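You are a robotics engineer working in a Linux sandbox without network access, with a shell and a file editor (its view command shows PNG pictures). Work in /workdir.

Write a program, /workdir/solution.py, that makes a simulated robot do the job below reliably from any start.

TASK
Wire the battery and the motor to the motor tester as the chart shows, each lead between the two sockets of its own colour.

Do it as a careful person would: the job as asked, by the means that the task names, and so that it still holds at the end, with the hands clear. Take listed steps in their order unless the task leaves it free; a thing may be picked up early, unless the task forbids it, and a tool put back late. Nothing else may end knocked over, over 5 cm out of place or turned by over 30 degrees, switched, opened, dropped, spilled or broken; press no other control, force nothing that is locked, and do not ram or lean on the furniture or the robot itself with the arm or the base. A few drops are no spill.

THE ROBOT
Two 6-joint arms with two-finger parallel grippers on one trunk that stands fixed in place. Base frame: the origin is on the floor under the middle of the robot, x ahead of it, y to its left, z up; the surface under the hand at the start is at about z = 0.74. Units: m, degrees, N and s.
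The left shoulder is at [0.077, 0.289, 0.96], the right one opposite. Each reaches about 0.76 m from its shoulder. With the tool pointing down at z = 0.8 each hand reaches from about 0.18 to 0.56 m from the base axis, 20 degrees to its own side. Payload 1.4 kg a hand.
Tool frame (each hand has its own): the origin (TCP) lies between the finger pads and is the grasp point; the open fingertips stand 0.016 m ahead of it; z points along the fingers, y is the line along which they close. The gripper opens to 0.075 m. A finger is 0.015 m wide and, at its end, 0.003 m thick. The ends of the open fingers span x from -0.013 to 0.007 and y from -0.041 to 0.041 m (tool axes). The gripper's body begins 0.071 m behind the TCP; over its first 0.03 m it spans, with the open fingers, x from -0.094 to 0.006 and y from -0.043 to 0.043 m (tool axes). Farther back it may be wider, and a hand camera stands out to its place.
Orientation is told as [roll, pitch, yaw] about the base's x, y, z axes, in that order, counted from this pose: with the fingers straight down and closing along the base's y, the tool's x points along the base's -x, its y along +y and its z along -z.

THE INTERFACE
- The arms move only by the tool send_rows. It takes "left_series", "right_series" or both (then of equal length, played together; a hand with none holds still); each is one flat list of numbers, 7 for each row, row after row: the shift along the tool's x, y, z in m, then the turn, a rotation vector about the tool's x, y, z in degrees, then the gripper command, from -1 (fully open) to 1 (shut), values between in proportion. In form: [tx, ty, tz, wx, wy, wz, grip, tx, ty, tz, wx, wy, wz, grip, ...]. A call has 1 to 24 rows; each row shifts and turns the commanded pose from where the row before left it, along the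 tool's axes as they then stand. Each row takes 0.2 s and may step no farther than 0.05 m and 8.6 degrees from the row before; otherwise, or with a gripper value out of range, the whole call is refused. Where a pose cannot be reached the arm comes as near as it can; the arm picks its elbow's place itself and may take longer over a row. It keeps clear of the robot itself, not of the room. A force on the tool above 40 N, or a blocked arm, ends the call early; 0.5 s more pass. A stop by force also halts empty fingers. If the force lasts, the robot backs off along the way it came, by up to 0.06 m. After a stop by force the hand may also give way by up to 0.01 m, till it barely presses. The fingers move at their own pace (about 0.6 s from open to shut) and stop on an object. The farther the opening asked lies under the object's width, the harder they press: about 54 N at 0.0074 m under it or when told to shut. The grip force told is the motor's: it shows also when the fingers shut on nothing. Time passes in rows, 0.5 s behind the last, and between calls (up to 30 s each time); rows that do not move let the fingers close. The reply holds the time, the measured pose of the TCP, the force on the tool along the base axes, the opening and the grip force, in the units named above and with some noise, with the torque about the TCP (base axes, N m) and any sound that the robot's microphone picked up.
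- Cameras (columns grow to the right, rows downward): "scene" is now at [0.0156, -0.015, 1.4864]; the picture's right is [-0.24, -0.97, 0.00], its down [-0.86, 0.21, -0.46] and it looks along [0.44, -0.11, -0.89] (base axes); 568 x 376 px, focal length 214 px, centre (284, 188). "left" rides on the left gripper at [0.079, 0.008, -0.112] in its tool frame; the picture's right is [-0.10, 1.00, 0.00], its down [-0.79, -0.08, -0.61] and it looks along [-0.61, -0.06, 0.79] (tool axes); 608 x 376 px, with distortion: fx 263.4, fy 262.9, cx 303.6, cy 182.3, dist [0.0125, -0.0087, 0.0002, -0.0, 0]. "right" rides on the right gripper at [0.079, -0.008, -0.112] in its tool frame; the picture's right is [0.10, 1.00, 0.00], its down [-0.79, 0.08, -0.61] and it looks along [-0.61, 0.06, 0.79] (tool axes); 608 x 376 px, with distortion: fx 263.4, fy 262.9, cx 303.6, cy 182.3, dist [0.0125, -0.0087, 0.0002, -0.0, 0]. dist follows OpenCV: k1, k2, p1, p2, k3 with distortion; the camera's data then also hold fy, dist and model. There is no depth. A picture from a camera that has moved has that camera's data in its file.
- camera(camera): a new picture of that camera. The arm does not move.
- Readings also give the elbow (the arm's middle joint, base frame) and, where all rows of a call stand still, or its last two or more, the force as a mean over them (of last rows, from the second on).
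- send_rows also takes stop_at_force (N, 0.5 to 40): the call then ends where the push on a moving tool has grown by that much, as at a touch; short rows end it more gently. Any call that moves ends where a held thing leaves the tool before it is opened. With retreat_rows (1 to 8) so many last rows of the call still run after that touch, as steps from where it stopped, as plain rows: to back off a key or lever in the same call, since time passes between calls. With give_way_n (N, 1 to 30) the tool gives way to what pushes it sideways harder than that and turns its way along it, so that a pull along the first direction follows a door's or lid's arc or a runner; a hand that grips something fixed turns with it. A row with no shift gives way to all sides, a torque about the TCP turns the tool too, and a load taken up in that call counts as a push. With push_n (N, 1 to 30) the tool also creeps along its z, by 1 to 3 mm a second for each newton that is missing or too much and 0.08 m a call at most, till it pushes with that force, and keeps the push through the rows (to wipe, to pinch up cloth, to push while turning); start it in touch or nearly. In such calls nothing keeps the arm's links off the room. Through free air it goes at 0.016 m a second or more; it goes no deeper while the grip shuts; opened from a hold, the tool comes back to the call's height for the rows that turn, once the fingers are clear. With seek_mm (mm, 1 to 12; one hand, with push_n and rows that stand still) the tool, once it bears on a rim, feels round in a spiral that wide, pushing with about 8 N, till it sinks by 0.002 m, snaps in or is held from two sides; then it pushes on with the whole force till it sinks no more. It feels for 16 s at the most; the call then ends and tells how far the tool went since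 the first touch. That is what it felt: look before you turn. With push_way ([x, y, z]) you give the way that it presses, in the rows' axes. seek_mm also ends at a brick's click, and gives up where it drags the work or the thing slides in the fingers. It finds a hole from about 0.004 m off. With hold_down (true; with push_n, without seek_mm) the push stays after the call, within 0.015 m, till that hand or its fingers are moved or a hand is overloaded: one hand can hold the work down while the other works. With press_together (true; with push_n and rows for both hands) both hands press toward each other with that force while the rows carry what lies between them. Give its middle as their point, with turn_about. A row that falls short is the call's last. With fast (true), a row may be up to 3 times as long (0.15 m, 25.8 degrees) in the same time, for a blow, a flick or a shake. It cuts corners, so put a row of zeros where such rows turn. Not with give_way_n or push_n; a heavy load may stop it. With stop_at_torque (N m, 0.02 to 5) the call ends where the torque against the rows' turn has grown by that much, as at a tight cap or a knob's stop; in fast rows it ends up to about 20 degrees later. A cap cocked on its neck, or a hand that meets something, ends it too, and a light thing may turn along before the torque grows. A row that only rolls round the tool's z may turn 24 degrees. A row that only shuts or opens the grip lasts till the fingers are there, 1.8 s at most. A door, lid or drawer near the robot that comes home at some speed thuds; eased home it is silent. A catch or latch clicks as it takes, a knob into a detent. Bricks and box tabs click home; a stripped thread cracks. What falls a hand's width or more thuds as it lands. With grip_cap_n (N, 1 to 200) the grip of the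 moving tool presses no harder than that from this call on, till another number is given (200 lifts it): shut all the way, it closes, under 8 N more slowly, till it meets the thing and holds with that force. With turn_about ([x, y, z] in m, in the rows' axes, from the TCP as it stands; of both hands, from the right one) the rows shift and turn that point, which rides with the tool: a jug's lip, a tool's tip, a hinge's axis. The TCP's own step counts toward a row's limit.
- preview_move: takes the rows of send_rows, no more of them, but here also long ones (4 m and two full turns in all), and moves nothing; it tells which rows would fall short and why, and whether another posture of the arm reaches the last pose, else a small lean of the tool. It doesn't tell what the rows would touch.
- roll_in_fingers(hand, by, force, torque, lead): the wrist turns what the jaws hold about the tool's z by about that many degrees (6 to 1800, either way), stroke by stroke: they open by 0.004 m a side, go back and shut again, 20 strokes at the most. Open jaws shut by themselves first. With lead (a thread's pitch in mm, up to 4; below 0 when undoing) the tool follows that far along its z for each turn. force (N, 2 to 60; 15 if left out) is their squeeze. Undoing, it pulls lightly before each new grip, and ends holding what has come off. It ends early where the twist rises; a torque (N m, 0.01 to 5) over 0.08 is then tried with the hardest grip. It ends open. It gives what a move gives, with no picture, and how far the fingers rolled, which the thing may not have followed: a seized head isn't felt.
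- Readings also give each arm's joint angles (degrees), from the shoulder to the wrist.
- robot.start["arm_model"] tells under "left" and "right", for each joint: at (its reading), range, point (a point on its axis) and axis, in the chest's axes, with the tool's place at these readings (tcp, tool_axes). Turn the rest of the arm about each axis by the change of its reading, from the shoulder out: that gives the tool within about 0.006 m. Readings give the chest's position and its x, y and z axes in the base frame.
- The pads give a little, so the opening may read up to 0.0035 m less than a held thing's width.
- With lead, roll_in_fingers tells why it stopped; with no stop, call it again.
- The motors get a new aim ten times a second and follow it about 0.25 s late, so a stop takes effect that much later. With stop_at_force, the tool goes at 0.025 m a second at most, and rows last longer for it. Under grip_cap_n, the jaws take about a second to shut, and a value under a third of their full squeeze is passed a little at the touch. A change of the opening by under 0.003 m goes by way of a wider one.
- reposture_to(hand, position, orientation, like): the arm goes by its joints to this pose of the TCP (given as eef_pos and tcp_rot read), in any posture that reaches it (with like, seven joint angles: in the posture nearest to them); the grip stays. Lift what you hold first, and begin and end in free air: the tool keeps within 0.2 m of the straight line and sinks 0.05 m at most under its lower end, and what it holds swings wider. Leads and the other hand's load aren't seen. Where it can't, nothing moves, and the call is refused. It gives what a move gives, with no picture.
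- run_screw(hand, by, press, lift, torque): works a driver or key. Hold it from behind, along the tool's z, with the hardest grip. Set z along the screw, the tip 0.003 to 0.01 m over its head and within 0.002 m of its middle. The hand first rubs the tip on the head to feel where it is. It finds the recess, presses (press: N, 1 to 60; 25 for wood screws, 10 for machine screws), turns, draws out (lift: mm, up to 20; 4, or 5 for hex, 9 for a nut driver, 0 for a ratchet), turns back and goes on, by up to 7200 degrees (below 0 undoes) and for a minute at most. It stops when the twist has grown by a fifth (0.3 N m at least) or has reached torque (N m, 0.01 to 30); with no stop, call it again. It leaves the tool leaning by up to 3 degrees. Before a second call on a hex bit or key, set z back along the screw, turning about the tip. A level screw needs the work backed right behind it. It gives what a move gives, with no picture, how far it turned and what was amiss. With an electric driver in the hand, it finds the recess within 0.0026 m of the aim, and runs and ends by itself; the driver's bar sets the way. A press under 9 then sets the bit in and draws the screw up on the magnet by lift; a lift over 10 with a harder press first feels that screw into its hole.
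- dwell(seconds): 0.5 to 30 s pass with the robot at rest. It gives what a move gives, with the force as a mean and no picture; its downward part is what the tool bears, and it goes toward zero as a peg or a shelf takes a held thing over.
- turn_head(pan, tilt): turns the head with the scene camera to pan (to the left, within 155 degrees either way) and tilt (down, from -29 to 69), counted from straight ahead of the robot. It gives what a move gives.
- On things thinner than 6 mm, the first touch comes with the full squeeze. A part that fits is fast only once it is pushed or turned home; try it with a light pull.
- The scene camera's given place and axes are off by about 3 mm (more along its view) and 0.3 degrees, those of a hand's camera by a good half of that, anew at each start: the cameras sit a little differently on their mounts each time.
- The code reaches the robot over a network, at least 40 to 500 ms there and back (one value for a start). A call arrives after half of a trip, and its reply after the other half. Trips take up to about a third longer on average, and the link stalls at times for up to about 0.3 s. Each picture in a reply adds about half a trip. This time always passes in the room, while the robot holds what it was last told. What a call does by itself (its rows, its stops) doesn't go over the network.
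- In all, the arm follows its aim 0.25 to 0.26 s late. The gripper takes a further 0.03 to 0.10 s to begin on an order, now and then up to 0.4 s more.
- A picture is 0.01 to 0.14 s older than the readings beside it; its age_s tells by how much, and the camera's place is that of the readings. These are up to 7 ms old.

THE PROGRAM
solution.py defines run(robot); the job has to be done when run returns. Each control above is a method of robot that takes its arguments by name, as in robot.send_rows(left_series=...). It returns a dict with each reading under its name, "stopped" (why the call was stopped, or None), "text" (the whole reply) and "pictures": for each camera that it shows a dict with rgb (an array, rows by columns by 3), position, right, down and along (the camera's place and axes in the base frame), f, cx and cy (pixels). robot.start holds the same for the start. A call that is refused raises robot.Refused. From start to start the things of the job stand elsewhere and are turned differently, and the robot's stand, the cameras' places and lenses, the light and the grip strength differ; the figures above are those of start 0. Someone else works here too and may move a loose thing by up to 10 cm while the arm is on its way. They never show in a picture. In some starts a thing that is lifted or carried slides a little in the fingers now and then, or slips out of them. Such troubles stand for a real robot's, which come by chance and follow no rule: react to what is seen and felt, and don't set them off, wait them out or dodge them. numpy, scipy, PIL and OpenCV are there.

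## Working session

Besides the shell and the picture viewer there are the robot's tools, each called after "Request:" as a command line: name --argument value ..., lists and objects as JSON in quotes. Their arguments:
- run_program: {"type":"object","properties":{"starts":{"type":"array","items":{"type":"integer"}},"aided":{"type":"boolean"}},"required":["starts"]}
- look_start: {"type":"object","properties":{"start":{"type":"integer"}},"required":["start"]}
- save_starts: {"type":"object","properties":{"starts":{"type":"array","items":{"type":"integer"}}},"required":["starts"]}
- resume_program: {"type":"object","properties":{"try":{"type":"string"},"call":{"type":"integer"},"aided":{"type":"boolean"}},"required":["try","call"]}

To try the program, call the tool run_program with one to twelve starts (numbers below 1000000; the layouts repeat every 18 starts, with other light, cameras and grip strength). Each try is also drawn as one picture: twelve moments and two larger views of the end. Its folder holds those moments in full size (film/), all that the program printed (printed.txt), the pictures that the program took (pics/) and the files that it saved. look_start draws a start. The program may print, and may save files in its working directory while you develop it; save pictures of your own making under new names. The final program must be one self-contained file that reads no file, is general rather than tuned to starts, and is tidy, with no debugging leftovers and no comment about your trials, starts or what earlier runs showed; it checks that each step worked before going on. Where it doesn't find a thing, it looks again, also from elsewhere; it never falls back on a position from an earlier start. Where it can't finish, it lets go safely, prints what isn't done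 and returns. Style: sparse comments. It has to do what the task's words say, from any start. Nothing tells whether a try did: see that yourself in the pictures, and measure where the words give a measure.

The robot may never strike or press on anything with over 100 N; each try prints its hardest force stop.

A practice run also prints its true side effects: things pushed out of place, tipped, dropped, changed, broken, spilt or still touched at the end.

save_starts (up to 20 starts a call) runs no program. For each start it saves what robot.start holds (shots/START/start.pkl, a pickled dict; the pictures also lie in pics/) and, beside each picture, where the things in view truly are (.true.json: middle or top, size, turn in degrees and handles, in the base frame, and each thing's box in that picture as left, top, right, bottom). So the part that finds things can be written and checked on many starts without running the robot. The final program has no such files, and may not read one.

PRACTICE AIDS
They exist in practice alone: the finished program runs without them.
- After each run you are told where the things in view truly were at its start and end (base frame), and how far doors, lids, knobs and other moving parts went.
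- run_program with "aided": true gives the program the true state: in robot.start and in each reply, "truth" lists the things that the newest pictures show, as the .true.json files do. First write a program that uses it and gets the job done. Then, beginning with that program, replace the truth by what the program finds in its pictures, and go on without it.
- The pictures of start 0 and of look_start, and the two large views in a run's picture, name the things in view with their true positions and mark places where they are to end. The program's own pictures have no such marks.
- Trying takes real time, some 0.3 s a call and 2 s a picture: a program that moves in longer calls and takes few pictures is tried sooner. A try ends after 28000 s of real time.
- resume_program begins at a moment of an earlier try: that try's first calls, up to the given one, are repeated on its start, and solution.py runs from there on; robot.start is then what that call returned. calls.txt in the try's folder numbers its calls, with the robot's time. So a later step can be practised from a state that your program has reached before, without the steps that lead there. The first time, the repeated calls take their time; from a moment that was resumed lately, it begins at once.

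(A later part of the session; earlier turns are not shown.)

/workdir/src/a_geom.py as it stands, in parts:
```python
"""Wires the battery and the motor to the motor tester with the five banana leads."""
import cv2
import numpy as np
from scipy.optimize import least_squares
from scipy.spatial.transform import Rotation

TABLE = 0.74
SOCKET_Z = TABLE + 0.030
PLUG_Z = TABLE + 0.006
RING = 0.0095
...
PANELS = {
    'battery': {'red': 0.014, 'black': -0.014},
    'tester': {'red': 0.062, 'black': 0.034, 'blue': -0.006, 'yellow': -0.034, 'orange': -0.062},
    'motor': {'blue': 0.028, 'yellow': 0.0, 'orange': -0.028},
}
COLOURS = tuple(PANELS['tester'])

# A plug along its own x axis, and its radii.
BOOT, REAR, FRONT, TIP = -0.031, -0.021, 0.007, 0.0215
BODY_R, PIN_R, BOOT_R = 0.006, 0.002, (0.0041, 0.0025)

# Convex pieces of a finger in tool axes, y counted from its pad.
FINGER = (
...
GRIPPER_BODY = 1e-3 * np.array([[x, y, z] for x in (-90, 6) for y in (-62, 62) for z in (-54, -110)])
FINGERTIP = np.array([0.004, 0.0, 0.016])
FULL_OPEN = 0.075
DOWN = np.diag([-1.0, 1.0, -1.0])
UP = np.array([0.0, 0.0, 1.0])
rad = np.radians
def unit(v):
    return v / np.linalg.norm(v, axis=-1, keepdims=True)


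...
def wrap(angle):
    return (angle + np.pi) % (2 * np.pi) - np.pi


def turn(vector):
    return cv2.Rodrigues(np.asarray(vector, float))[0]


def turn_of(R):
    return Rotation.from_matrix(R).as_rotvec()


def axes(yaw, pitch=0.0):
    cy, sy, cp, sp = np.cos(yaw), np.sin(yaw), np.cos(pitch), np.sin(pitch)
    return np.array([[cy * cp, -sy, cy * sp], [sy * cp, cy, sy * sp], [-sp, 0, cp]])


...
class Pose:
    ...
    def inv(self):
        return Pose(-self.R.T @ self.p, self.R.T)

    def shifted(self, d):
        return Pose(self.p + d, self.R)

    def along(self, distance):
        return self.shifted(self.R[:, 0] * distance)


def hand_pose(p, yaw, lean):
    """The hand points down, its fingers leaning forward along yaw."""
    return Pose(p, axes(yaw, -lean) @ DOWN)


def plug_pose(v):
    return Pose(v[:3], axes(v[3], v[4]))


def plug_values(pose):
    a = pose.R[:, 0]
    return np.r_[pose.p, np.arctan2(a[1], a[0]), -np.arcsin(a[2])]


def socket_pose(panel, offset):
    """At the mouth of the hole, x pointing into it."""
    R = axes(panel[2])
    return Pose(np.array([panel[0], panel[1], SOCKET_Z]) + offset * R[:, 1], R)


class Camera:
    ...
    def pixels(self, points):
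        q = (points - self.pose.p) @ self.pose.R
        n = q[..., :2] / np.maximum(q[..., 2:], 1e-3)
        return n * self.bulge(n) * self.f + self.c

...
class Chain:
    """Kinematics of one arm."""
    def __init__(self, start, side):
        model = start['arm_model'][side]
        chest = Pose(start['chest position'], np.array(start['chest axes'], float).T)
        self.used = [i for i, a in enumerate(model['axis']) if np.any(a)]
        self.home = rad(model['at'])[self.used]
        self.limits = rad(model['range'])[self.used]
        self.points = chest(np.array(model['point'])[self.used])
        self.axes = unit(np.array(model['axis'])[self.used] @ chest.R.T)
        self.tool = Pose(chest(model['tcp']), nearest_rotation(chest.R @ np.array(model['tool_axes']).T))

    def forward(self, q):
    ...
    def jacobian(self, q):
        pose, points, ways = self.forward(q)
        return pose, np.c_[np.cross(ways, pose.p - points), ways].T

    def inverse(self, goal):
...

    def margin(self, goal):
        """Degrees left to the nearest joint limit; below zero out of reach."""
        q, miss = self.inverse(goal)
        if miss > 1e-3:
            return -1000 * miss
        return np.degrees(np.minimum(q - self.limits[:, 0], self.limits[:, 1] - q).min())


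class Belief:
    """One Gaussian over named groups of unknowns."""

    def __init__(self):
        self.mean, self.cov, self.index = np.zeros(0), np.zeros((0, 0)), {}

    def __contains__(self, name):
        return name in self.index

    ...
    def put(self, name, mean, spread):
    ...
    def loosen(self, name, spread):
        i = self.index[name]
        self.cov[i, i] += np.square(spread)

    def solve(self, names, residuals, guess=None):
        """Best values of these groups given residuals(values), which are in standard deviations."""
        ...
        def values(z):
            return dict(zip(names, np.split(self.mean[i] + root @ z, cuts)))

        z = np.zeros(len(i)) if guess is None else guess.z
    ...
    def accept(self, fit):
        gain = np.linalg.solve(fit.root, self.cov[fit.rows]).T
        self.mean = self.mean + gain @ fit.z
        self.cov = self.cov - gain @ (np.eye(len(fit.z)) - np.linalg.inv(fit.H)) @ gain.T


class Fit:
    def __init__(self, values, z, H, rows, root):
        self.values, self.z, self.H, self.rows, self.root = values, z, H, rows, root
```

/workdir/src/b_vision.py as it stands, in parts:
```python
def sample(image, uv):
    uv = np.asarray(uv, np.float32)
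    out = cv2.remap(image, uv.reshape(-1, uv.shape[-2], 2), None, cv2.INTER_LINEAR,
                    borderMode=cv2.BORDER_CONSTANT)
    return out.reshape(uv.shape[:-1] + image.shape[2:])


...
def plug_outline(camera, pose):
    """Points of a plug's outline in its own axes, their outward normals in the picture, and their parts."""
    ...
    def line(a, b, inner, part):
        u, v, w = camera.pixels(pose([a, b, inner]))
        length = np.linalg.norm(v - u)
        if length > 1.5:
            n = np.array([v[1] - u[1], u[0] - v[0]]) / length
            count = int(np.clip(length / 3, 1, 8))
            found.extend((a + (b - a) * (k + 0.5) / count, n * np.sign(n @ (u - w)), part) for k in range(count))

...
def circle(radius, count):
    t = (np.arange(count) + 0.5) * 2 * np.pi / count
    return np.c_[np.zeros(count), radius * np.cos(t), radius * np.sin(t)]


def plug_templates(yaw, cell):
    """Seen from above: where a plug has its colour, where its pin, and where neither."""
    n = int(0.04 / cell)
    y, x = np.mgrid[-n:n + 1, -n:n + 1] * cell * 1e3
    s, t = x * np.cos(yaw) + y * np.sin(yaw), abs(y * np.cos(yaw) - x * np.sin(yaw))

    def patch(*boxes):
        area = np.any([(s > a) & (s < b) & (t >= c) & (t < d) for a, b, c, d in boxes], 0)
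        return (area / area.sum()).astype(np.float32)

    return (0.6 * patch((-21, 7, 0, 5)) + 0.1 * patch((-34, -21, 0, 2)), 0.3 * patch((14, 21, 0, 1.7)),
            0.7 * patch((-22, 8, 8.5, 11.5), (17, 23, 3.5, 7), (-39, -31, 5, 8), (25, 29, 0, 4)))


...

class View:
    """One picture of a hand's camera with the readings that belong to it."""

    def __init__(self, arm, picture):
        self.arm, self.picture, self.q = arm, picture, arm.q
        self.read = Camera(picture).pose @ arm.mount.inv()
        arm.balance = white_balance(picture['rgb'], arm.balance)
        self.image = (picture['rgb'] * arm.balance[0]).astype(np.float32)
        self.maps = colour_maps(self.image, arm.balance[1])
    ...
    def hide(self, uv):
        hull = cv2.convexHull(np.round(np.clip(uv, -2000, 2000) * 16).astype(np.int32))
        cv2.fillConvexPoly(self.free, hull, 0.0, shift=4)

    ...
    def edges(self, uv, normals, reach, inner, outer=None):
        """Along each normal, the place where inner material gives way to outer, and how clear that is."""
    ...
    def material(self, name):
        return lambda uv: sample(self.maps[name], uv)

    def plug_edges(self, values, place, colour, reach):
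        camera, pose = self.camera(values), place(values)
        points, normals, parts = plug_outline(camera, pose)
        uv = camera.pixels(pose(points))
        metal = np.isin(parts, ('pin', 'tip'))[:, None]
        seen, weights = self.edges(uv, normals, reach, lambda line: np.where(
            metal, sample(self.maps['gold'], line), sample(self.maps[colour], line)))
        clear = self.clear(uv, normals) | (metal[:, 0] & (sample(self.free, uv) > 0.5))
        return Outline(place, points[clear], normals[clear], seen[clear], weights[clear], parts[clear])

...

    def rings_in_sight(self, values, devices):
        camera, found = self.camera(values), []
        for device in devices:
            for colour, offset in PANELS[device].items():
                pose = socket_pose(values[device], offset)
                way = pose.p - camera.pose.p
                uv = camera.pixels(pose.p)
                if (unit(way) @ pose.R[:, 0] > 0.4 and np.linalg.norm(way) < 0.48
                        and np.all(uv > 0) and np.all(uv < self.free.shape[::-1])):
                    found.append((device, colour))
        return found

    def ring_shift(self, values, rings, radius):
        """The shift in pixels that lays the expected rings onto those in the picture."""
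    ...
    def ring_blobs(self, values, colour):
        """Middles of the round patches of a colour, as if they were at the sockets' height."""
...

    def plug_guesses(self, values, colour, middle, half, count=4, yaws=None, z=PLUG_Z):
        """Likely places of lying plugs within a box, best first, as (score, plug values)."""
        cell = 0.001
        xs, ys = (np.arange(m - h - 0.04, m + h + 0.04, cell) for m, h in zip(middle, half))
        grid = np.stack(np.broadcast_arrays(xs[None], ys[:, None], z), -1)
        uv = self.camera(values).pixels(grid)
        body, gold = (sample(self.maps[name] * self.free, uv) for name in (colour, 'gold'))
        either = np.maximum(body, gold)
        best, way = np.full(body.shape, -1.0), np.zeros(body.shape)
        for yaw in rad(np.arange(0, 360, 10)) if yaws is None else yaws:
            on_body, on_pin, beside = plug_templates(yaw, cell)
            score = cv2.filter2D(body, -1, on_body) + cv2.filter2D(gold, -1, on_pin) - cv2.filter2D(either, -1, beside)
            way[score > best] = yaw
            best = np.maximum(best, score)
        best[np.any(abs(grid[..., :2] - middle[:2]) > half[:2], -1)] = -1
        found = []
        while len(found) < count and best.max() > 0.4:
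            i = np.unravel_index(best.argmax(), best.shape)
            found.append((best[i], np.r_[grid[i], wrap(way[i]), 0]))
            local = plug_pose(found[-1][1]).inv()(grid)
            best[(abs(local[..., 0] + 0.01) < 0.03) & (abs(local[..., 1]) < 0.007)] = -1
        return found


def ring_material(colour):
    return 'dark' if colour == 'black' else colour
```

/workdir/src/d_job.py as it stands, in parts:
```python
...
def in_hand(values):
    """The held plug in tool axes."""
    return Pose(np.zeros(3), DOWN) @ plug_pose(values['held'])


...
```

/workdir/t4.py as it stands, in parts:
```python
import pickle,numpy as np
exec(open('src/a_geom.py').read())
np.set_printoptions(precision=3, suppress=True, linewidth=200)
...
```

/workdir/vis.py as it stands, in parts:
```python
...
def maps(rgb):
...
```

```bash
cd /workdir; mkdir -p old; cp -r src old/src1; python3 - <<'E'
s=open('src/a_geom.py').read()
s=s.replace('''COLOURS = tuple(PANELS['tester'])
''','''COLOURS = tuple(PANELS['tester'])
SOCKETS = [(device, colour) for device in PANELS for colour in PANELS[device]]

# Boxes round the devices: from and to behind the panel, half width, height.
BOXES = [('battery', 0.0, 0.03, 0.036, 0.048), ('battery', 0.03, 0.11, 0.052, 0.055), ('tester', 0.0, 0.09, 0.085, 0.048),
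         ('motor', 0.0, 0.03, 0.05, 0.048), ('motor', 0.025, 0.13, 0.035, 0.095)]
''')
s=s.replace('''BODY_R, PIN_R, BOOT_R = 0.006, 0.002, (0.0041, 0.0025)
''','''BODY_R, PIN_R, BOOT_R = 0.006, 0.002, (0.0041, 0.0025)
PIN = TIP - FRONT
''')
s=s.replace('''def plug_pose(v):''','''def heading(hand):
    return np.arctan2(-hand.R[0, 1], hand.R[1, 1])


def plug_pose(v):''')
s=s.replace('''    def along(self, distance):
        return self.shifted(self.R[:, 0] * distance)
''','''    def along(self, distance):
        return self.shifted(self.R[:, 0] * distance)

    def raised(self, level):
        return self.shifted(UP * max(0, level - self.p[2]))

    def toward(self, other, part):
        return Pose(self.p + part * (other.p - self.p), self.R @ turn(part * turn_of(self.R.T @ other.R)))

    def apart(self, other):
        """Distance and angle to another pose."""
        return np.linalg.norm(other.p - self.p), np.linalg.norm(turn_of(self.R.T @ other.R))
''')
a=s.index('    def margin(self, goal):');b=s.index('class Belief:')
s=s[:a].rstrip()+'\n\n\n'+s[b:]
s=s.replace('''        self.limits = rad(model['range'])[self.used]
''','''        self.limits = rad(model['range'])[self.used]
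        self.limits[2, 0] += rad(18)  # the elbow stays bent
''')
s=s.replace('''            return dict(zip(names, np.split(self.mean[i] + root @ z, cuts)))
''','''            return ChainMap(dict(zip(names, np.split(self.mean[i] + root @ z, cuts))), self)
''')
s=s.replace('''import cv2
''','''from collections import ChainMap, namedtuple

import cv2
''').replace('from scipy.optimize import least_squares\n','')
a=s.index('\n\nclass Fit:');s=s[:a]
s=s.replace('''class Belief:''','''Fit = namedtuple('Fit', 'values z H rows root')


class Belief:''')
open('src/a_geom.py','w').write(s)

s=open('src/b_vision.py').read()
a=s.index('def plug_templates(');b=s.index('class View:')
s=s[:a]+'''def plug_template(eye):
    """Points in a plug's axes that show its colour, its pin, or neither, when seen from eye."""
    x, side, height = np.array([1.0, 0, 0]), unit(np.array([0, -eye[2], eye[1]])), np.hypot(eye[1], eye[2])
    behind, ahead = (1e3 * BODY_R * max(0, d) / height for d in (eye[0] - REAR, FRONT - eye[0]))
    pin, boot = min(19.5, 10 + ahead), max(-36, -24 - behind)

    def patch(*groups):
        return 1e-3 * np.array([x * s + side * t for along, across in groups for s in along for t in across])

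    return (patch((np.linspace(-20, 6, 7), (-4.2, 0, 4.2)), ((boot, boot - 4, boot - 8), (0,))),
            patch((np.linspace(pin, 20.5, 4), (0,))),
            patch((np.linspace(-20, 6, 6), (-9, 9)), ((boot - 3, boot - 8), (-6, 6)), ((max(pin, 17) + 2,), (-4.5, 4.5)),
                  ((25.5, 28, 31), (-2, 0, 2))))


def plug_hull(margin):
    r = BODY_R + margin
    return np.vstack([circle(r, 8) + [FRONT, 0, 0], circle(r, 8) + [REAR, 0, 0], circle(r - 0.003, 8) + [BOOT, 0, 0]])


class Outline(namedtuple('Outline', 'points normals seen weights')):
    """Edge points found in a picture for the points of a model."""

    def misses(self, camera, pose):
        return ((camera.pixels(pose(self.points)) - self.seen) * self.normals).sum(1)

    def residuals(self, camera, pose):
        miss = self.misses(camera, pose)
        return self.weights * (miss - 0.5 * (miss @ self.weights) / (self.weights.sum() + 1e-9)) / 0.8

    def quality(self, camera, pose):
        return self.weights @ (abs(self.misses(camera, pose)) < 1.3) / max(len(self.weights), 12)


'''+s[b:]
a=s.index('    def plug_edges(');b=s.index('    def rings_in_sight(')
s=s[:a]+'''    def plug_edges(self, camera, pose, colour, reach):
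        points, normals, parts = plug_outline(camera, pose)
        uv = camera.pixels(pose(points))
        metal = np.isin(parts, ('pin', 'tip'))[:, None]
        seen, weights = self.edges(uv, normals, reach, lambda line: np.where(
            metal, sample(self.maps['gold'], line), sample(self.maps[colour], line)))
        clear = self.clear(uv, normals) | (metal[:, 0] & (sample(self.free, uv) > 0.5))
        return Outline(points[clear], normals[clear], seen[clear], weights[clear])

    def ring_edges(self, camera, pose, colour, reach):
        points = circle(RING, 24)
        uv = camera.pixels(pose(points))
        tangent = unit(np.roll(uv, 1, 0) - np.roll(uv, -1, 0) + 1e-9)
        normals = tangent[:, ::-1] * [1, -1]
        normals *= np.sign(((uv - uv.mean(0)) * normals).sum(1))[:, None]
        seen, weights = self.edges(uv, normals, reach, self.material(ring_material(colour)), self.material('panel'))
        clear = self.clear(uv, normals)
        return Outline(points[clear], normals[clear], seen[clear], weights[clear])

    def fit_plug(self, belief, names, place, colour, reaches=(4, 2.5), extra=lambda values: []):
        """Fits these groups so that a plug at place(values) matches the picture. Gives the fit and its quality."""
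        fit, values = None, belief
        for reach in reaches:
            outline = self.plug_edges(self.camera(values), place(values), colour, reach)
            fit = belief.solve(names, lambda v: np.r_[outline.residuals(self.camera(v), place(v)), extra(v)], fit)
            values = fit.values
        return fit, outline.quality(self.camera(values), place(values))

'''+s[b:]
a=s.index('    def plug_guesses(');b=s.index('def ring_material(')
s=s[:a]+'''    def shows(self, camera, points):
        return sample(self.free, camera.pixels(np.atleast_2d(points))) > 0.9

    def plug_scores(self, camera, pose, colour, shifts):
        """How much a plug at pose, moved by each shift in pixels, looks like the picture."""
        def mean(name, points):
            uv = camera.pixels(pose(points)) + shifts[:, None]
            return (sample(self.maps[name], uv) * sample(self.free, uv)).mean(1)

        body, pin, beside = plug_template(pose.inv()(camera.pose.p))
        return 0.72 * mean(colour, body) + 0.28 * mean('gold', pin) - 0.7 * mean(colour, beside)

    def plug_guesses(self, camera, colour, farthest):
        """Likely places of lying plugs, best first, as (score, plug values)."""
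        cell = 0.0015
        xs, ys = np.arange(0.17, farthest, cell), np.arange(-0.55, 0.55, cell)
        grid = np.stack(np.broadcast_arrays(xs[None], ys[:, None], PLUG_Z), -1)
        sight = unit(grid - camera.pose.p)
        top = sample(self.maps[colour] * self.free, camera.pixels(grid)) * (sight[..., 2] < -0.42) * (
            sight @ camera.pose.R[:, 2] > 0.5)
        seeds = (cv2.blur(top, (6, 6)) > 0.62) & (cv2.blur(top, (27, 27)) < 0.66)
        tiles = np.argwhere(seeds) // 16
        found = []
        for tile in np.unique(tiles, axis=0):
            places = grid[seeds][(tiles == tile).all(1)]
            shifts = camera.pixels(places) - camera.pixels(places.mean(0))
            for yaw in rad(np.arange(-180, 180, 10)):
                scores = self.plug_scores(camera, Pose(places.mean(0), axes(yaw)), colour, shifts)
                found.append((scores.max(), np.r_[places[scores.argmax()], yaw, 0]))
        kept = []
        for score, plug in sorted(found, key=lambda f: -f[0]):
            if score > 0.42 and not any(overlap(plug, other) for _, other in kept):
                kept.append((score, plug))
        return kept[:5]

    def clutter(self, camera, points):
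        """How much each of these points may be taken up by some lead."""
        uv = camera.pixels(points)
        taken = np.max([sample(self.maps[colour], uv) for colour in COLOURS], 0)
        return np.where(sample(self.free, uv) > 0.9, taken, 0.15)


def overlap(plug, other):
    along, across, _ = plug_pose(other).inv()(plug_pose(plug).along(-0.007).p)
    return abs(along + 0.007) < 0.02 and abs(across) < 0.008


'''+s[b:]
open('src/b_vision.py','w').write(s)
E
cat > src/c_arm.py <<'E'


STIFFNESS = np.array([200, 300, 300, 14, 14, 14])  # of the joints, N m per radian
SAFE_LEVEL = TABLE + 0.095


class Arm:
    """Moves one hand to true poses. Its part of the belief: joint offsets, their slopes, the camera's shift."""

    def __init__(self, robot, side, belief):
        self.robot, self.side, self.belief = robot, side, belief
        self.sign = 1 if side == 'left' else -1
        self.chain = Chain(robot.start, side)
        self.mount = self.chain.tool.inv() @ Camera(robot.start['pictures'][side]).pose
        self.balance = np.ones(3), 100.0
        self.grip, self.heard = -1.0, ''
        self.note(robot.start)
        self.aim, self.last_q = self.read, self.q
        self.middle_q = self.chain.inverse(hand_pose([0.42, 0.12 * self.sign, 0.8], 0, rad(15)))[0]
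        belief.put(side, np.zeros(15), np.r_[rad([1.5, 3, 3, 3, 2, 4]), [0.025] * 6, [0.001] * 3])
        lever = self.chain.jacobian(self.middle_q)[1][:3]
        belief.accept(belief.solve([side], lambda v: lever @ v[side][:6] / 0.007))

    def note(self, reply):
        self.read = Pose(reply[self.side + '_eef_pos'],
                         Rotation.from_euler('xyz', reply[self.side + '_tcp_rot'], degrees=True).as_matrix() @ DOWN)
        self.q = rad(reply[self.side + '_joint angles'])[self.chain.used]
        self.width = reply[self.side + '_grip_width']
        self.listen(reply)

    def listen(self, reply):
        self.heard += ''.join(line for line in reply.get('text', '').splitlines() if line.startswith('heard'))

    def corrected(self, pose, q, error):
        slip = error[:6] + error[6:12] * (q - self.middle_q)
        return self.chain.forward(q + slip)[0] @ self.chain.forward(q)[0].inv() @ pose

    def pose(self, values=None):
        return self.corrected(self.read, self.q, (self.belief if values is None else values)[self.side])

    def joints_for(self, pose):
        """The joint readings at which the hand truly is at pose, and how far short of it it stays."""
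        q, miss = self.chain.inverse(pose)
        error = self.belief[self.side]
        return (q - error[:6] + error[6:12] * self.middle_q) / (1 + error[6:12]), miss

    def command_for(self, pose, push=np.zeros(6)):
        """The soft joints are aimed beyond their places by as much as this push will bend them."""
        q = self.joints_for(pose)[0]
        return self.chain.forward(q + self.chain.jacobian(q)[1].T @ push / STIFFNESS)[0]

    def margin(self, pose):
        """Degrees left to the nearest joint limit; below zero out of reach."""
        q, miss = self.joints_for(pose)
        if miss > 5e-4:
            return -1000 * miss
        return np.degrees(np.minimum(q - self.chain.limits[:, 0], self.chain.limits[:, 1] - q).min())

    def rows_to(self, goal, step):
        shift, spin = goal.p - self.aim.p, turn_of(self.aim.R.T @ goal.R)
        count = int(max(1, np.ceil(np.linalg.norm(shift) / step), np.ceil(np.linalg.norm(spin) / min(rad(7), 6 * step))))
        rows = [np.r_[(self.aim.R @ turn(spin * k / count)).T @ shift / count, np.degrees(spin) / count, self.grip]
                for k in range(count)]
        self.aim = goal
        return rows

    def send(self, rows, loaded=False, **options):
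        """True if all rows ran. Free of load, the aim that is kept here follows the readings."""
        for k in range(0, len(rows), 24):
            reply = self.robot.send_rows(**{self.side + '_series': np.ravel(rows[k:k + 24]).tolist()}, **options)
            self.note(reply)
            if reply['stopped'] or 'out of reach' in reply['text']:
                self.aim = self.read
                return False
        if not loaded:
            distance, angle = self.aim.apart(self.read)
            self.aim = self.aim.toward(self.read, 1 if distance > 0.01 or angle > rad(2.5) else 0.25)
        return True

    def go(self, *legs, **options):
        """Each leg is a true pose and the length of a row on the way to it."""
        return self.send([row for pose, step in legs for row in self.rows_to(self.command_for(pose), step)], **options)

    def nudge(self, *legs, **options):
        """Like go, but counted from where the hand has stuck."""
        self.aim = self.command_for(self.pose())
        return self.go(*legs, **options)

    def press(self, pose, push, step):
        return self.send(self.rows_to(self.command_for(pose, push), step), loaded=True)

    def cross_to(self, goal, step):
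        """A long straight move in free air, in pieces that each stay within reach."""
        for _ in range(2):
            stops = [self.pose(), goal]
            if abs(heading(goal) - heading(stops[0])) > rad(150):
                stops.insert(1, hand_pose((goal.p + stops[0].p) / 2, (heading(goal) + heading(stops[0])) / 2, rad(15)))
            legs = []
            for a, b in zip(stops, stops[1:]):
                distance, angle = a.apart(b)
                count = int(1 + max(distance / 0.085, angle / rad(27)))
                legs += [(a.toward(b, (k + 1) / count), step) for k in range(count)]
            if self.go(*legs) or self.grip == 1:
                break

    def travel(self, goal):
        """Up, across and down."""
        here = self.pose()
        if here.p[2] < SAFE_LEVEL - 0.01:
            self.go((here.raised(SAFE_LEVEL), 0.02))
        self.cross_to(goal.raised(SAFE_LEVEL), 0.045)
        if goal.p[2] < SAFE_LEVEL:
            self.go((goal, 0.008))

    def open_to(self, width):
        self.grip = float(np.clip(1 - 2 * width / FULL_OPEN, -1, 1))

    def move_fingers(self, width):
        self.open_to(width)
        self.send([np.r_[np.zeros(6), self.grip]])

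    def look(self):
        reply = self.robot.camera(camera=self.side)
        self.listen(reply)
        moved = abs(self.q - self.last_q)
        self.belief.loosen(self.side, np.r_[np.hypot(rad(0.08), 0.012 * moved + 0.004 * moved.max()), np.zeros(9)])
        self.last_q = self.q
        view = View(self, reply['pictures'][self.side])
        self.read = view.read
        return view
E
cat > src/d_scene.py <<'E'


Plug = namedtuple('Plug', 'colour values quality crowding')
OPENING = 0.019
GRIP_AT = -0.016


def lying(values):
    return plug_pose(values['plug'])


def in_hand(values, group='held'):
    """The held plug in tool axes."""
    return Pose(np.zeros(3), DOWN) @ plug_pose(values[group])


def finger_room(plug, at):
    """Points that the open fingers take up beside a lying plug."""
    return plug_pose(np.r_[plug[:2], TABLE, plug[3], 0])(
        [[at + s, side * t, z] for s in np.arange(-0.002, 0.0111, 0.0013) for side in (-1, 1)
         for t in (0.009, 0.011, 0.013) for z in (0.003, 0.008, 0.012)])


class Scene:
    """What the hands' cameras have shown of the devices and the plugs."""

    def __init__(self, belief):
        self.belief = belief
        self.filled = set()
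        self.loose = {colour: [] for colour in COLOURS}

    def socket(self, device, colour):
        return socket_pose(self.belief[device], PANELS[device][colour])

    def seated(self, device, colour):
        return self.socket(device, colour).along(-FRONT)

    def empty(self, colour):
        return [device for device, c in SOCKETS if c == colour and (device, c) not in self.filled]

    def bench(self):
        return socket_pose(self.belief['tester'], 0)

    def look(self, arm, radius=20):
        """A new picture, with the hand's pose corrected by the sockets in it."""
        view = arm.look()
        camera = view.camera(self.belief)
        for socket in self.filled:
            self.mask(view, camera, self.seated(*socket)(plug_hull(0.002)))
        self.track_rings(view, radius)
        return view

    @staticmethod
    def mask(view, camera, points):
        ahead = camera.pose.inv()(points)[:, 2] > 0.02
        if ahead.sum() > 2:
            view.hide(camera.pixels(points[ahead]))

    def track_rings(self, view, radius):
        belief = self.belief
        rings = view.rings_in_sight(belief, [device for device in PANELS if device in belief])
        if not rings:
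            return
        shift, score = view.ring_shift(belief, rings, radius)
        if score < 0.3:
            return

        def places(values):
            return [socket_pose(values[device], PANELS[device][colour]) for device, colour in rings]

        def middles(values):
            return view.camera(values).pixels(np.array([pose.p for pose in places(values)]))

        names, seen = [view.arm.side] + sorted({device for device, _ in rings}), middles(belief) + shift
        fit = belief.solve(names, lambda v: (middles(v) - seen).ravel() / 1.5)
        for reach in (5, 3, 2):
            camera = view.camera(fit.values)
            outlines = [view.ring_edges(camera, pose, colour, reach) for pose, (_, colour) in zip(places(fit.values), rings)]
            if max(outline.weights.sum() for outline in outlines) <= 5:
                return
            fit = belief.solve(names, lambda v: np.concatenate(
                [o.residuals(view.camera(v), pose) for o, pose in zip(outlines, places(v)) if o.weights.sum() > 5]), fit)
        belief.accept(fit)

    def spot_devices(self, view):
        """The tester is known by its row of colours, the others by the rings to its left and right."""
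        belief = self.belief
        for _ in range(2):
            blobs = {c: view.ring_blobs(belief, c) for c in ('red', 'blue', 'yellow', 'orange')}
            triples = [(y, b - o) for y in blobs['yellow'] for b in blobs['blue'] for o in blobs['orange']
                       if np.linalg.norm((b + o) / 2 - y) < 0.005 and 0.044 < np.linalg.norm(b - o) < 0.07 and b[1] > o[1]]
            if 'tester' in belief:
                break
            for middle, span in triples:
                if any(np.linalg.norm(middle + span * 96 / 56 - red) < 0.016 for red in blobs['red']):
                    belief.put('tester', np.r_[(middle + span * 34 / 56)[:2], np.arctan2(-span[0], span[1])], [0.03, 0.03, 0.2])
                    self.track_rings(view, 20)
                    break
            else:
                return
        bench = self.bench()
        for device, places, offset, sign in (('motor', [t[0] for t in triples], 0, -1), ('battery', blobs['red'], 0.014, 1)):
            for place in places:
                ahead, left, _ = bench.inv()(place)
                if device not in belief and abs(ahead) < 0.04 and 0.11 < sign * left < 0.3:
                    belief.put(device, np.r_[(place - offset * bench.R[:, 1])[:2], belief['tester'][2]], [0.02, 0.02, 0.04])
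                    belief.accept(belief.solve([device, 'tester'], lambda v: (v[device][2:] - v['tester'][2:]) / 0.01))
                    self.track_rings(view, 20)

    def find_plugs(self, view, colour, least=0.6):
        camera, found = view.camera(self.belief), []
        for score, guess in view.plug_guesses(camera, colour, self.bench().p[0] + 0.09):
            self.belief.put('plug', guess, [0.004, 0.004, 0.0007, 0.15, 0.02])
            fit, quality = view.fit_plug(self.belief, ['plug'], lying, colour)
            values = fit.values['plug']
            if (score + quality) / 2 > least and not any(overlap(values, other.values) for other in found):
                found.append(Plug(colour, values, (score + quality) / 2,
                                  view.clutter(camera, finger_room(values, GRIP_AT)).mean()))
        return found

    def scan(self, view, colours, least=0.6):
        """Renews the lists of loose plugs where this picture shows the table."""
        camera = view.camera(self.belief)
        for device, near, far, half, height in BOXES:
            self.mask(view, camera, socket_pose(self.belief[device], 0)(
                [[x, y, z + TABLE - SOCKET_Z] for x in (near, far) for y in (-half, half) for z in (0, height)]))
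        for colour in colours:
            found = self.find_plugs(view, colour, least)
            unseen = [old for old in self.loose[colour]
                      if not view.shows(camera, plug_pose(old.values)([[BOOT, 0, 0], [0, 0, 0], [TIP, 0, 0]])).all()
                      and not any(np.linalg.norm(old.values[:2] - new.values[:2]) < 0.015 for new in found)]
            self.loose[colour] = sorted(found + unseen, key=lambda plug: -plug.quality)[:len(self.empty(colour))]
        view.scanned = True

    def bumps(self, hand):
        """Whether the hand at this pose would touch a device or a plug in its socket."""
        points = hand(HAND)
        for device, near, far, half, height in BOXES:
            x, y, z = socket_pose(self.belief[device], 0).inv()(points).T
            if np.any((x > near - 0.003) & (x < far) & (abs(y) < half + 0.003) & (z + SOCKET_Z - TABLE < height)):
                return True
        for socket in self.filled:
            x, y, z = self.seated(*socket).inv()(points).T
            if np.any((x > REAR) & (x < FRONT) & (abs(y) < BODY_R) & (z < BODY_R)):
                return True
        return False
E
python3 - <<'E'
s=open('/workdir/src/a_geom.py').read()
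s=s.replace('''FINGERTIP = np''','''HAND = 1e-3 * np.array(  # points on the fingers' edges, the body and the camera
    [[x, side * y, z] for z in range(16, -56, -4) for side in (-1, 1) for y in (9.5, 12.5 + 0.28 * (16 - z))
     for x in np.linspace(5, -5.5 - 1.08 * (16 - z), 4)]
    + [[x, y, -54] for x in (-90, 6) for y in (-62, 0, 62)]
    + [[x, y, z] for x, z in ((60, -125), (100, -98), (115, -118)) for y in (-32, 0, 32)])
FINGERTIP = np''')
open('/workdir/src/a_geom.py','w').write(s)
E
cat > src/e_job.py <<'E'


Plan = namedtuple('Plan', 'cost arm plug lean backward device spot')
LEANS = rad([20, 26, 32])
HOVER = 0.045
CARRY_LEVEL = TABLE + 0.062
PAD_GIVE = rad(0.15)  # a held plug tips by so much for each newton of push


def grip_pose(plug, lean, height=0.0, at=GRIP_AT, backward=False):
    """The hand astride a plug, its lowest fingertips beside the point at, that high over the table."""
    hand = hand_pose(np.zeros(3), plug[3] + np.pi * backward, lean)
    at = at + (lean - LEANS[0]) * 0.01
    tip = plug_pose(plug).along(REAR + FRONT - at if backward else at).p
    return hand.shifted(np.r_[tip[:2], TABLE + height] - hand(FINGERTIP))


def tip_height(hand):
    return hand(FINGERTIP)[2] - TABLE


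class Job:
    def __init__(self, robot):
        self.belief = Belief()
        self.scene = Scene(self.belief)
        self.arms = [Arm(robot, side, self.belief) for side in ('left', 'right')]
        self.active = None
        self.troubles = []
        self.overviews = []
        self.searches = 0

    # Looking round

    def park(self, arm):
        arm.open_to(0.003)
        arm.travel(hand_pose([0.27, 0.33 * arm.sign, 0.96], 0, rad(10)))

    def use(self, arm):
        if self.active is not arm:
            self.park(self.other(arm))
            self.active = arm

    def other(self, arm):
        return self.arms[arm is self.arms[0]]

    def overview(self, arm, point, colours, yaw=0.0, level=0.9, least=0.6):
        """Looks down on the table round a point, from as near as the arm gets."""
        self.use(arm)
        shoulder = arm.chain.points[1, :2]
        way = point[:2] - 0.03 * np.array([np.cos(yaw), np.sin(yaw)]) - shoulder
        way *= np.clip(np.linalg.norm(way), 0.2, 0.44) / np.linalg.norm(way)
        arm.open_to(0.003)
        arm.travel(hand_pose(np.r_[shoulder + way, level], yaw, rad(8)))
        view = self.scene.look(arm)
        self.scene.scan(view, colours, least)
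        self.overviews = self.overviews[-1:] + [view]

    def survey(self):
        """Finds the three devices and the leads. True if the devices were found."""
        scene = self.scene
        for x, y, z, lean in ((0.34, 0.06, 0.91, 28), (0.40, 0.16, 0.86, 32), (0.30, -0.04, 0.88, 30), (0.46, 0.08, 0.9, 24)):
            for arm in self.arms[::-1] if self.active is self.arms[1] else self.arms:
                self.use(arm)
                arm.open_to(0.003)
                arm.travel(hand_pose([x, y * arm.sign, z], 0, rad(lean)))
                scene.spot_devices(scene.look(arm, 45))
                if all(device in self.belief for device in PANELS):
                    self.overview(arm, scene.bench()([-0.11, 0.12 * arm.sign, 0]), COLOURS, level=0.92)
            if len(self.overviews) == 2:
                break
        return all(device in self.belief for device in PANELS)

    def search(self, colours):
        """Looks for missing plugs from ever new places."""
        scene = self.scene
        for _ in range(4):
            self.searches += 1
            k = self.searches
            left = (0.1, -0.1, -0.26, 0.26, 0.0)[k % 5]
            point = scene.bench()([(-0.09, -0.17, -0.05)[k % 3], left, 0])
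            arm = self.arms[int(point[1] < 0)]
            self.overview(arm, point, colours, rad((0, -35, 20, -60)[k % 4]) * arm.sign, 0.88, 0.6 if k < 4 else 0.5)
            if any(scene.loose[colour] for colour in colours):
                return

    # Choosing

    def ease(self, arm, plug, lean, backward=False):
        """The joint margin for gripping a lying plug; below zero where that cannot be done."""
        low, high = (grip_pose(plug, lean, height, backward=backward) for height in (0, HOVER))
        return -1 if self.scene.bumps(low) else min(arm.margin(low), arm.margin(high))

    def direct_plans(self, plug):
        scene = self.scene
        for arm in self.arms:
            for lean in LEANS:
                ease = self.ease(arm, plug.values, lean)
                for device in scene.empty(plug.colour) if ease > 3 else []:
                    seated = plug_values(scene.seated(device, plug.colour))
                    margin = min(ease, arm.margin(grip_pose(seated, lean, SOCKET_Z - PLUG_Z)) - 5)
                    if margin > 3:
                        cost = 8 * (lean - LEANS[0]) + max(0, 15 - margin) / 10 + 0.3 * (arm is not self.active)
                        yield Plan(cost, arm, plug, lean, False, device, None)

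    def relay_plans(self, plug):
        """Ways to lay a plug down where it can be taken up again for its socket."""
        scene, bench = self.scene, self.scene.bench()
        sockets = [scene.socket(device, plug.colour).p for device, colour in SOCKETS if colour == plug.colour]
        empty = [scene.socket(device, plug.colour).p for device in scene.empty(plug.colour)]
        grips = [(arm, lean, backward) for backward in (False, True) for lean in rad([20, 8, 30]) for arm in self.arms
                 if self.ease(arm, plug.values, lean, backward) > 2]
        spots = []
        for ahead in (-0.09, -0.12, -0.15):
            for left in np.arange(-0.24, 0.25, 0.024):
                for yaw in rad([0, 35, -35, 70, -70]):
                    spot = np.r_[bench([ahead, left, 0])[:2], PLUG_Z, yaw, 0]
                    rear = plug_pose(spot).along(BOOT).p
                    if len(empty) == 2 or max(np.linalg.norm(rear - s + 0.04 * bench.R[:, 0]) for s in sockets) < 0.2:
                        crowding = max(view.clutter(view.camera(self.belief), finger_room(spot, GRIP_AT)).mean()
                                       for view in self.overviews)
                        spots.append((8 * min(np.linalg.norm(rear - s) for s in empty) + abs(yaw) + 6 * crowding
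                                      + self.trouble(spot), spot))
        halfway = None
        for cost, spot in sorted(spots, key=lambda s: s[0]) if grips else []:
            for arm, lean, backward in grips:
                if self.ease(arm, spot, lean, backward) > 4:
                    plan = Plan(5 + cost, arm, plug, lean, backward, None, spot)
                    if any(p.cost < 1.5 for p in self.direct_plans(plug._replace(values=spot))):
                        return [plan]
                    halfway = halfway or plan._replace(cost=cost + 8)
                    break
        return [halfway] if halfway else []

    def trouble(self, values):
        return sum(np.linalg.norm(values[:2] - place[:2]) < 0.015 for place in self.troubles)

    def choose(self):
        """A begun lead goes first, then free plugs near the panels, which other leads would soon cover."""
        scene, plans = self.scene, []
        for colour in COLOURS:
            plugs, empty = scene.loose[colour], scene.empty(colour)
            for plug in plugs if empty else []:
                cost = (4 * plug.crowding + 2 * (1 - plug.quality) + 2 * self.trouble(plug.values) - 4 * (len(empty) == 1)
                        - 10 * max(p.values[0] for p in plugs))
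                options = list(self.direct_plans(plug))
                for plan in options:
                    crossed = len(plugs) == 2 and (plan.device == empty[0]) != (plug is max(plugs, key=lambda p: p.values[1]))
                    way = np.linalg.norm(scene.socket(plan.device, colour).p[:2] - plug.values[:2])
                    plans.append(plan._replace(cost=plan.cost + cost + 0.8 * crossed + 2 * way))
                if not options:
                    plans.append(Plan(cost + (2 if len(empty) == 1 else 5), None, plug, None, False, None, None))
        for plan in sorted(plans, key=lambda p: p.cost):
            for ready in [plan] if plan.arm else self.relay_plans(plan.plug):
                return ready
        return None

    # Picking up

    def follow(self, view, colour, guess=None):
        """Refines the place of the plug under the hand. False if it is not there."""
        if guess is not None:
            self.belief.put('plug', guess, [0.01, 0.01, 0.001, 0.2, 0.03])
        fit, quality = view.fit_plug(self.belief, [view.arm.side, 'plug'], lying, colour, (5, 3, 2))
        if quality > 0.45:
            self.belief.accept(fit)
        return quality > 0.45

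    def pick_up(self, plan):
        arm, colour, scene, belief = plan.arm, plan.plug.colour, self.scene, self.belief

        def astride(height, at=GRIP_AT):
            return grip_pose(belief['plug'], plan.lean, height, at, plan.backward)

        self.use(arm)
        arm.open_to(OPENING)
        arm.travel(grip_pose(plan.plug.values, plan.lean, HOVER, backward=plan.backward))
        view = scene.look(arm)
        scene.scan(view, [colour], 0.5)
        near = [p for p in scene.loose[colour] if np.linalg.norm(p.values[:2] - plan.plug.values[:2]) < 0.02
                and abs(wrap(p.values[3] - plan.plug.values[3])) < rad(20)]
        plug = min(near, key=lambda p: np.linalg.norm(p.values[:2] - plan.plug.values[:2]), default=None)
        if plug is None or not self.follow(view, colour, plug.values):
            return False
        camera = view.camera(belief)
        tried = self.trouble(plug.values)
        landings = sorted((GRIP_AT, -0.019, -0.011, -0.006, -0.001), key=lambda at: 3 * abs(at - GRIP_AT)
                          + view.clutter(camera, finger_room(belief['plug'], at)).mean())
        at = GRIP_AT if plan.backward else landings[tried % 3]
        arm.go((astride(0.018, at), 0.004))
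        if not self.follow(scene.look(arm), colour):
            return False
        arm.nudge((astride(0.013, at), 0.002))
        for force in (4, 7):
            arm.go((astride(-0.005, at), 0.002), stop_at_force=force)
            if tip_height(arm.pose()) < 0.0025:
                break
        height = tip_height(arm.pose())
        if height > 0.0055:
            return False
        if abs(height) < 0.002:
            belief.accept(belief.solve([arm.side], lambda v: np.array([tip_height(arm.pose(v)) / 0.0007])))
        if at != GRIP_AT:
            arm.nudge((astride(tip_height(arm.pose()) + 0.0005), 0.002))
            belief.loosen('plug', [0.002, 0.002, 0, 0.05, 0])
            self.follow(scene.look(arm), colour)
        if self.close_on(arm, colour, lying(belief), plan.backward):
            scene.loose[colour] = [p for p in scene.loose[colour] if p is not plug]
            return True
        return False

    def close_on(self, arm, colour, pose, backward=False):
        """Grips the plug at pose. True if the fingers' width and the picture show it well held."""
        held = plug_values(Pose(np.zeros(3), DOWN) @ arm.pose().inv() @ pose)
        held[1], held[3] = 0, np.pi * backward
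        arm.move_fingers(0)
        self.belief.put('held', held, [0.0015, 0.0005, 0.001, 0.02, 0.03])
        if self.holds(arm) and self.watch(arm, colour)[0] > 0.4:
            return True
        arm.move_fingers(OPENING)
        return False

    @staticmethod
    def holds(arm):
        return 0.009 < arm.width < 0.0125

    def watch(self, arm, colour, touching=None):
        """Measures the held plug anew, which may have slid. It may be touching a socket's panel."""
        belief, view = self.belief, self.scene.look(arm)
        camera, hand = view.camera(belief), view.hand(belief)

        def ends(pose):
            return camera.pixels(pose([[REAR, 0, 0], [TIP, 0, 0]]))

        before = hand @ in_hand(belief)
        slides = np.arange(-0.01, 0.0101, 0.001)
        scores = [view.plug_scores(camera, before.along(s), colour, np.zeros((1, 2)))[0] - 8 * abs(s) for s in slides]
        loose = [0.002, 0.0003, 0.002, 0.02, 0.08]
        belief.put('slid', belief['held'] + np.r_[plug_pose(belief['held']).R[:, 0] * slides[np.argmax(scores)], 0, 0], loose)
        fit, quality = view.fit_plug(belief, ['slid'], lambda v: hand @ in_hand(v, 'slid'), colour)
        moved = abs(ends(hand @ in_hand(fit.values, 'slid')) - ends(before)).max()
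        if moved > 1.5 and quality > 0.5:
            belief.put('held', fit.values['slid'], loose)
        elif touching:
            belief.loosen('held', loose)

        def place(values):
            return view.hand(values) @ in_hand(values)

        def contact(values):
            return [touching.inv()(place(values).along(TIP).p)[0] / 0.0004] if touching else []

        fit, quality = view.fit_plug(belief, [arm.side, 'held'], place, colour, (3, 2), contact)
        if quality > 0.4:
            belief.accept(fit)
        return quality, moved

    # Plugging in

    def carry(self, arm, goal):
        """Draws the held plug out from under whatever lies on it and takes it over goal."""
        plug = arm.pose() @ in_hand(self.belief)
        back = plug.along(-0.015).shifted(UP * 0.012)
        arm.go((back @ in_hand(self.belief).inv(), 0.006), (back.raised(CARRY_LEVEL) @ in_hand(self.belief).inv(), 0.012))
        if self.holds(arm):
            arm.cross_to(goal.raised(CARRY_LEVEL) @ in_hand(self.belief).inv(), 0.02)
        return self.holds(arm)

    def lay_down(self, arm, spot):
        hand = plug_pose(spot) @ in_hand(self.belief).inv()
        arm.go((hand.shifted(UP * (0.014 - tip_height(hand))), 0.008))
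        arm.go((hand.shifted(UP * -tip_height(hand)), 0.003), stop_at_force=5)
        self.let_go(arm)

    def let_go(self, arm):
        arm.move_fingers(OPENING)
        hand = arm.pose()
        arm.go((hand.shifted(-0.02 * hand.R[:, 2]), 0.005))

    def push(self, arm, socket, depth, force, tilt=0.0, step=0.005):
        """Presses the pin toward this depth, the hand kept in line with the hole. Gives the depth reached."""
        plug = (socket @ Pose(np.zeros(3), axes(0, tilt - PAD_GIVE * force))).along(depth - TIP)
        hand, push = plug @ in_hand(self.belief).inv(), force * socket.R[:, 0]
        arm.press(hand, np.r_[push, np.cross(plug.p - hand.p, push)], step)
        return self.pin_tip(arm, socket)[0] - 0.0004 * force

    def pin_tip(self, arm, socket):
        return socket.inv()((arm.pose() @ in_hand(self.belief)).along(TIP).p)

    def push_home(self, arm, socket):
        """Pushes ever harder until the plug snaps in, then eases off. True if the snap was heard."""
        arm.heard = ''
        for force, tilt in ((13, 0), (16, -2), (18, 1), (21, -2.5)):
            depth = self.push(arm, socket, PIN, force, rad(tilt))
            if 'snap' in arm.heard or depth < 0.003 or not self.holds(arm):
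                break
        self.push(arm, socket, PIN if 'snap' in arm.heard else max(depth, 0), 0, step=0.008)
        return 'snap' in arm.heard

    def plug_in(self, arm, device, colour):
        """With the plug held over the place before its socket. True if it ends in the socket."""
        def hand_at(depth, aside=(0, 0)):
            socket = self.scene.socket(device, colour)
            return Pose(socket(np.r_[depth - TIP, aside]), socket.R) @ in_hand(self.belief).inv()

        arm.go((hand_at(-0.022), 0.005))
        for aside in 1e-3 * np.array([[0, 0], [0, 0], [0, -3], [0, 3], [3, 0], [-3, 0]]):
            for depth in (-0.007, -0.004, -0.004):
                if not self.holds(arm):
                    return False
                quality, moved = self.watch(arm, colour)
                lean = np.arcsin(hand_at(0).R[:, 2] @ self.scene.socket(device, colour).R[:, 0])
                if quality < 0.3 or not rad(11) < lean < rad(42) or arm.margin(hand_at(PIN)) < 1:
                    return False
                tip = self.pin_tip(arm, self.scene.socket(device, colour))
                if tip[0] > -0.011 and np.linalg.norm(tip[1:] - aside) < 0.0015 and moved < 1.5:
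                    break
                arm.nudge((hand_at(depth, aside), 0.002))
            socket = self.scene.socket(device, colour)
            socket = Pose(socket(np.r_[0, aside]), socket.R)
            arm.nudge((hand_at(-0.002, aside), 0.002))
            if self.push(arm, socket, 0.007, 4, step=0.002) > 0.0035:
                socket = Pose(socket(np.r_[0, 0.5 * self.pin_tip(arm, socket)[1:]]), socket.R) if aside.any() else socket
                if self.push_home(arm, socket) or self.push(arm, socket, 0.0, -2) > 0.004:
                    self.let_go(arm)
                    return True
            elif self.holds(arm):
                self.watch(arm, colour, socket)
            arm.go((hand_at(-0.012), 0.003))
        return False

    def carry_out(self, plan):
        arm, colour, scene = plan.arm, plan.plug.colour, self.scene
        if not self.pick_up(plan):
            self.troubles.append(plan.plug.values)
            return
        if plan.device is None:
            if self.carry(arm, plug_pose(plan.spot)):
                self.lay_down(arm, plan.spot)
            self.troubles.append(plan.plug.values)
        else:
            before = scene.seated(plan.device, colour).along(-0.045)
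            if self.carry(arm, before) and self.plug_in(arm, plan.device, colour):
                scene.filled.add((plan.device, colour))
            elif self.holds(arm):
                arm.go((arm.pose().shifted(-0.035 * before.R[:, 0]), 0.008))
                self.lay_down(arm, np.r_[before.along(-0.03).p[:2], PLUG_Z, plug_values(before)[3], 0])
        if scene.empty(colour):
            ends = [p.values[:2] for p in scene.loose[colour]] or [plan.plug.values[:2]]
            here = arm.pose().p[:2] - [0.07, 0]
            way = np.mean(ends, 0) - here
            self.overview(arm, here + way * min(0.6, 0.15 / np.linalg.norm(way)), [c for c in COLOURS if scene.empty(c)])

    def work(self):
        if not self.survey():
            return
        for _ in range(60):
            missing = [colour for colour in COLOURS if self.scene.empty(colour)]
            if not missing:
                return
            plan = self.choose()
            if plan:
                self.carry_out(plan)
            else:
                self.search(missing)

    def finish(self):
        for arm in self.arms:
            if arm.grip == 1:
                self.let_go(arm)
            self.park(arm)
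        for device, colour in SOCKETS:
            if (device, colour) not in self.scene.filled:
                print(f'Not done: the {colour} lead is not plugged into the {device}.')


def run(robot):
    job = Job(robot)
    try:
        job.work()
    except robot.Refused as refusal:
        print('Stopped, a move was refused:', refusal)
    job.finish()
E
cat > dev.py <<'E'


# ---- development hooks
import pickle as _pk, time as _tm, traceback as _tb
np.set_printoptions(precision=4, suppress=True, linewidth=220)
_LOG=[];_ST={'calls':0,'truth':None,'t':0,'job':None}
def _mm(v): return np.round(np.asarray(v)*1000,1)
def _pv(v): return '(%.0f %.0f %.1f y%.0f p%.1f)'%(v[0]*1e3,v[1]*1e3,v[2]*1e3,np.degrees(v[3]),np.degrees(v[4]))
def _truth(colour=None):
    T=_ST['truth'] or []
    return ' '.join('%s[%.0f %.0f %.0f y%.0f t%.0f]'%(t['name'][:3],*(np.array(t['centre'])*1e3),t['yaw']+90,t['tilt']) for t in T if 'plug' in t['name'] and (colour is None or colour in t['name']))
class _Robot:
    def __init__(s,r): s._r=r;s.start=r.start;s.Refused=r.Refused;_ST['truth']=r.start.get('truth')
    def __getattr__(s,n):
        f=getattr(s._r,n)
        def call(**k):
            r=f(**k);_ST['calls']+=1
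            if r.get('truth') is not None:_ST['truth']=r['truth']
            if n=='send_rows':
                side='left' if 'left_series' in k else 'right'
                _ST['F']=r[side+'_force'];_ST['t']=r['time_s']
                extra=[l for l in r['text'].split('\n') if not l.startswith(('time_s','left_','right_','chest','head',"left joints","right joints",'stops so far')) and 'as much as was asked' not in l]
                if extra or np.linalg.norm(r[side+'_force'])>22:print('      #%d'%_ST['calls'],side,extra,r[side+'_force'])
            return r
        return call
_look=Arm.look
def _l(self):
    v=_look(self);j=_ST['job']
    _LOG.append(dict(side=self.side,pic={k:x for k,x in v.picture.items()},q=v.q,width=v.width,call=_ST['calls'],mean=self.belief.mean.copy(),cov=self.belief.cov.astype(np.float64),index=dict(self.belief.index),filled=set(j.scene.filled),truth=_ST['truth'],balance=self.balance,where=[f.name for f in _tb.extract_stack()[-5:-1]]))
    _LOG[-1]['pic']['rgb']=cv2.imencode('.png',v.picture['rgb'])[1]
    return v
Arm.look=_l
def _wrap(cls,name,before=None,after=None):
    f=getattr(cls,name)
    def g(self,*a,**k):
        if before:before(self,*a,**k)
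        r=f(self,*a,**k)
        if after:after(self,r,*a,**k)
        return r
    setattr(cls,name,g)
def _n(): return '#%d p%d'%(_ST['calls'],len(_LOG)-1)
_wrap(Job,'survey',after=lambda s,r:print(_n(),'survey',r,{d:s.belief[d] for d in PANELS if d in s.belief}))
_wrap(Scene,'scan',after=lambda s,r,v,cs,*a,**k:print('   ',_n(),'scan',v.arm.side,' '.join('%s%s q%.2f c%.2f'%(c[:3],_pv(p.values),p.quality,p.crowding) for c in cs for p in s.loose[c])))
_wrap(Job,'carry_out',before=lambda s,p:print(_n(),'t=%.0f PLAN'%_ST['t'],p.arm.side,p.plug.colour,_pv(p.plug.values),'lean %.0f'%np.degrees(p.lean),'back' if p.backward else '',p.device,'' if p.spot is None else 'RELAY '+_pv(p.spot),'cost %.1f'%p.cost,_truth(p.plug.colour)))
_wrap(Job,'follow',after=lambda s,r,v,c,*a:print('   ',_n(),'follow',r,_pv(s.belief['plug'])))
_wrap(Job,'close_on',before=lambda s,arm,*a:_ST.update(h=tip_height(arm.pose())),after=lambda s,r,arm,c,*a:print('   ',_n(),'close',r,'h %.1f'%(_ST['h']*1e3),'w %.1f'%(arm.width*1e3)))
_wrap(Job,'pick_up',after=lambda s,r,p:r or print('   ',_n(),'PICK FAILED h %.1f'%(tip_height(p.arm.pose())*1e3),_truth(p.plug.colour)))
_wrap(Job,'watch',after=lambda s,r,arm,c,*a:print('   ',_n(),'watch','TOUCH' if a else '','q%.2f moved %.1f'%r,_pv(s.belief['held']),'w %.1f'%(arm.width*1e3),'world',_pv(plug_values(arm.pose()@in_hand(s.belief))),_truth(c)))
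_wrap(Job,'push',before=lambda s,arm,so,*a,**k:_ST.update(tip=s.pin_tip(arm,so)),after=lambda s,r,arm,so,d,F,*a,**k:print('   ',_n(),'push',F,'from',_mm(_ST['tip']),'depth %.1f'%(r*1e3),_mm(s.pin_tip(arm,so)),_ST['F']))
_wrap(Job,'carry',after=lambda s,r,arm,*a:r or print('   ',_n(),'LOST in carry',arm.width))
_wrap(Job,'plug_in',after=lambda s,r,arm,d,c:print('   ',_n(),'IN' if r else 'PLUG_IN FAILED',d,c,_truth(c)))
_wrap(Job,'search',before=lambda s,c:print(_n(),'SEARCH',c))
_init=Job.__init__
def _i(self,robot): _ST['job']=self;_init(self,robot)
Job.__init__=_i
_run=run
def run(robot):
    t=_tm.time();c=_tm.process_time()
    try:_run(_Robot(robot))
    finally:
        _pk.dump(dict(log=_LOG,start={k:v for k,v in robot.start.items()}),open('log.pkl','wb'))
        print('END calls',_ST['calls'],'pictures',len(_LOG),'filled',len(_ST['job'].scene.filled),'real %.0f cpu %.0f'%(_tm.time()-t,_tm.process_time()-c))
E
rm src/d_job.py; cat src/*.py dev.py > solution.py; python3 -c "import solution"
```

```text
(no output)
```

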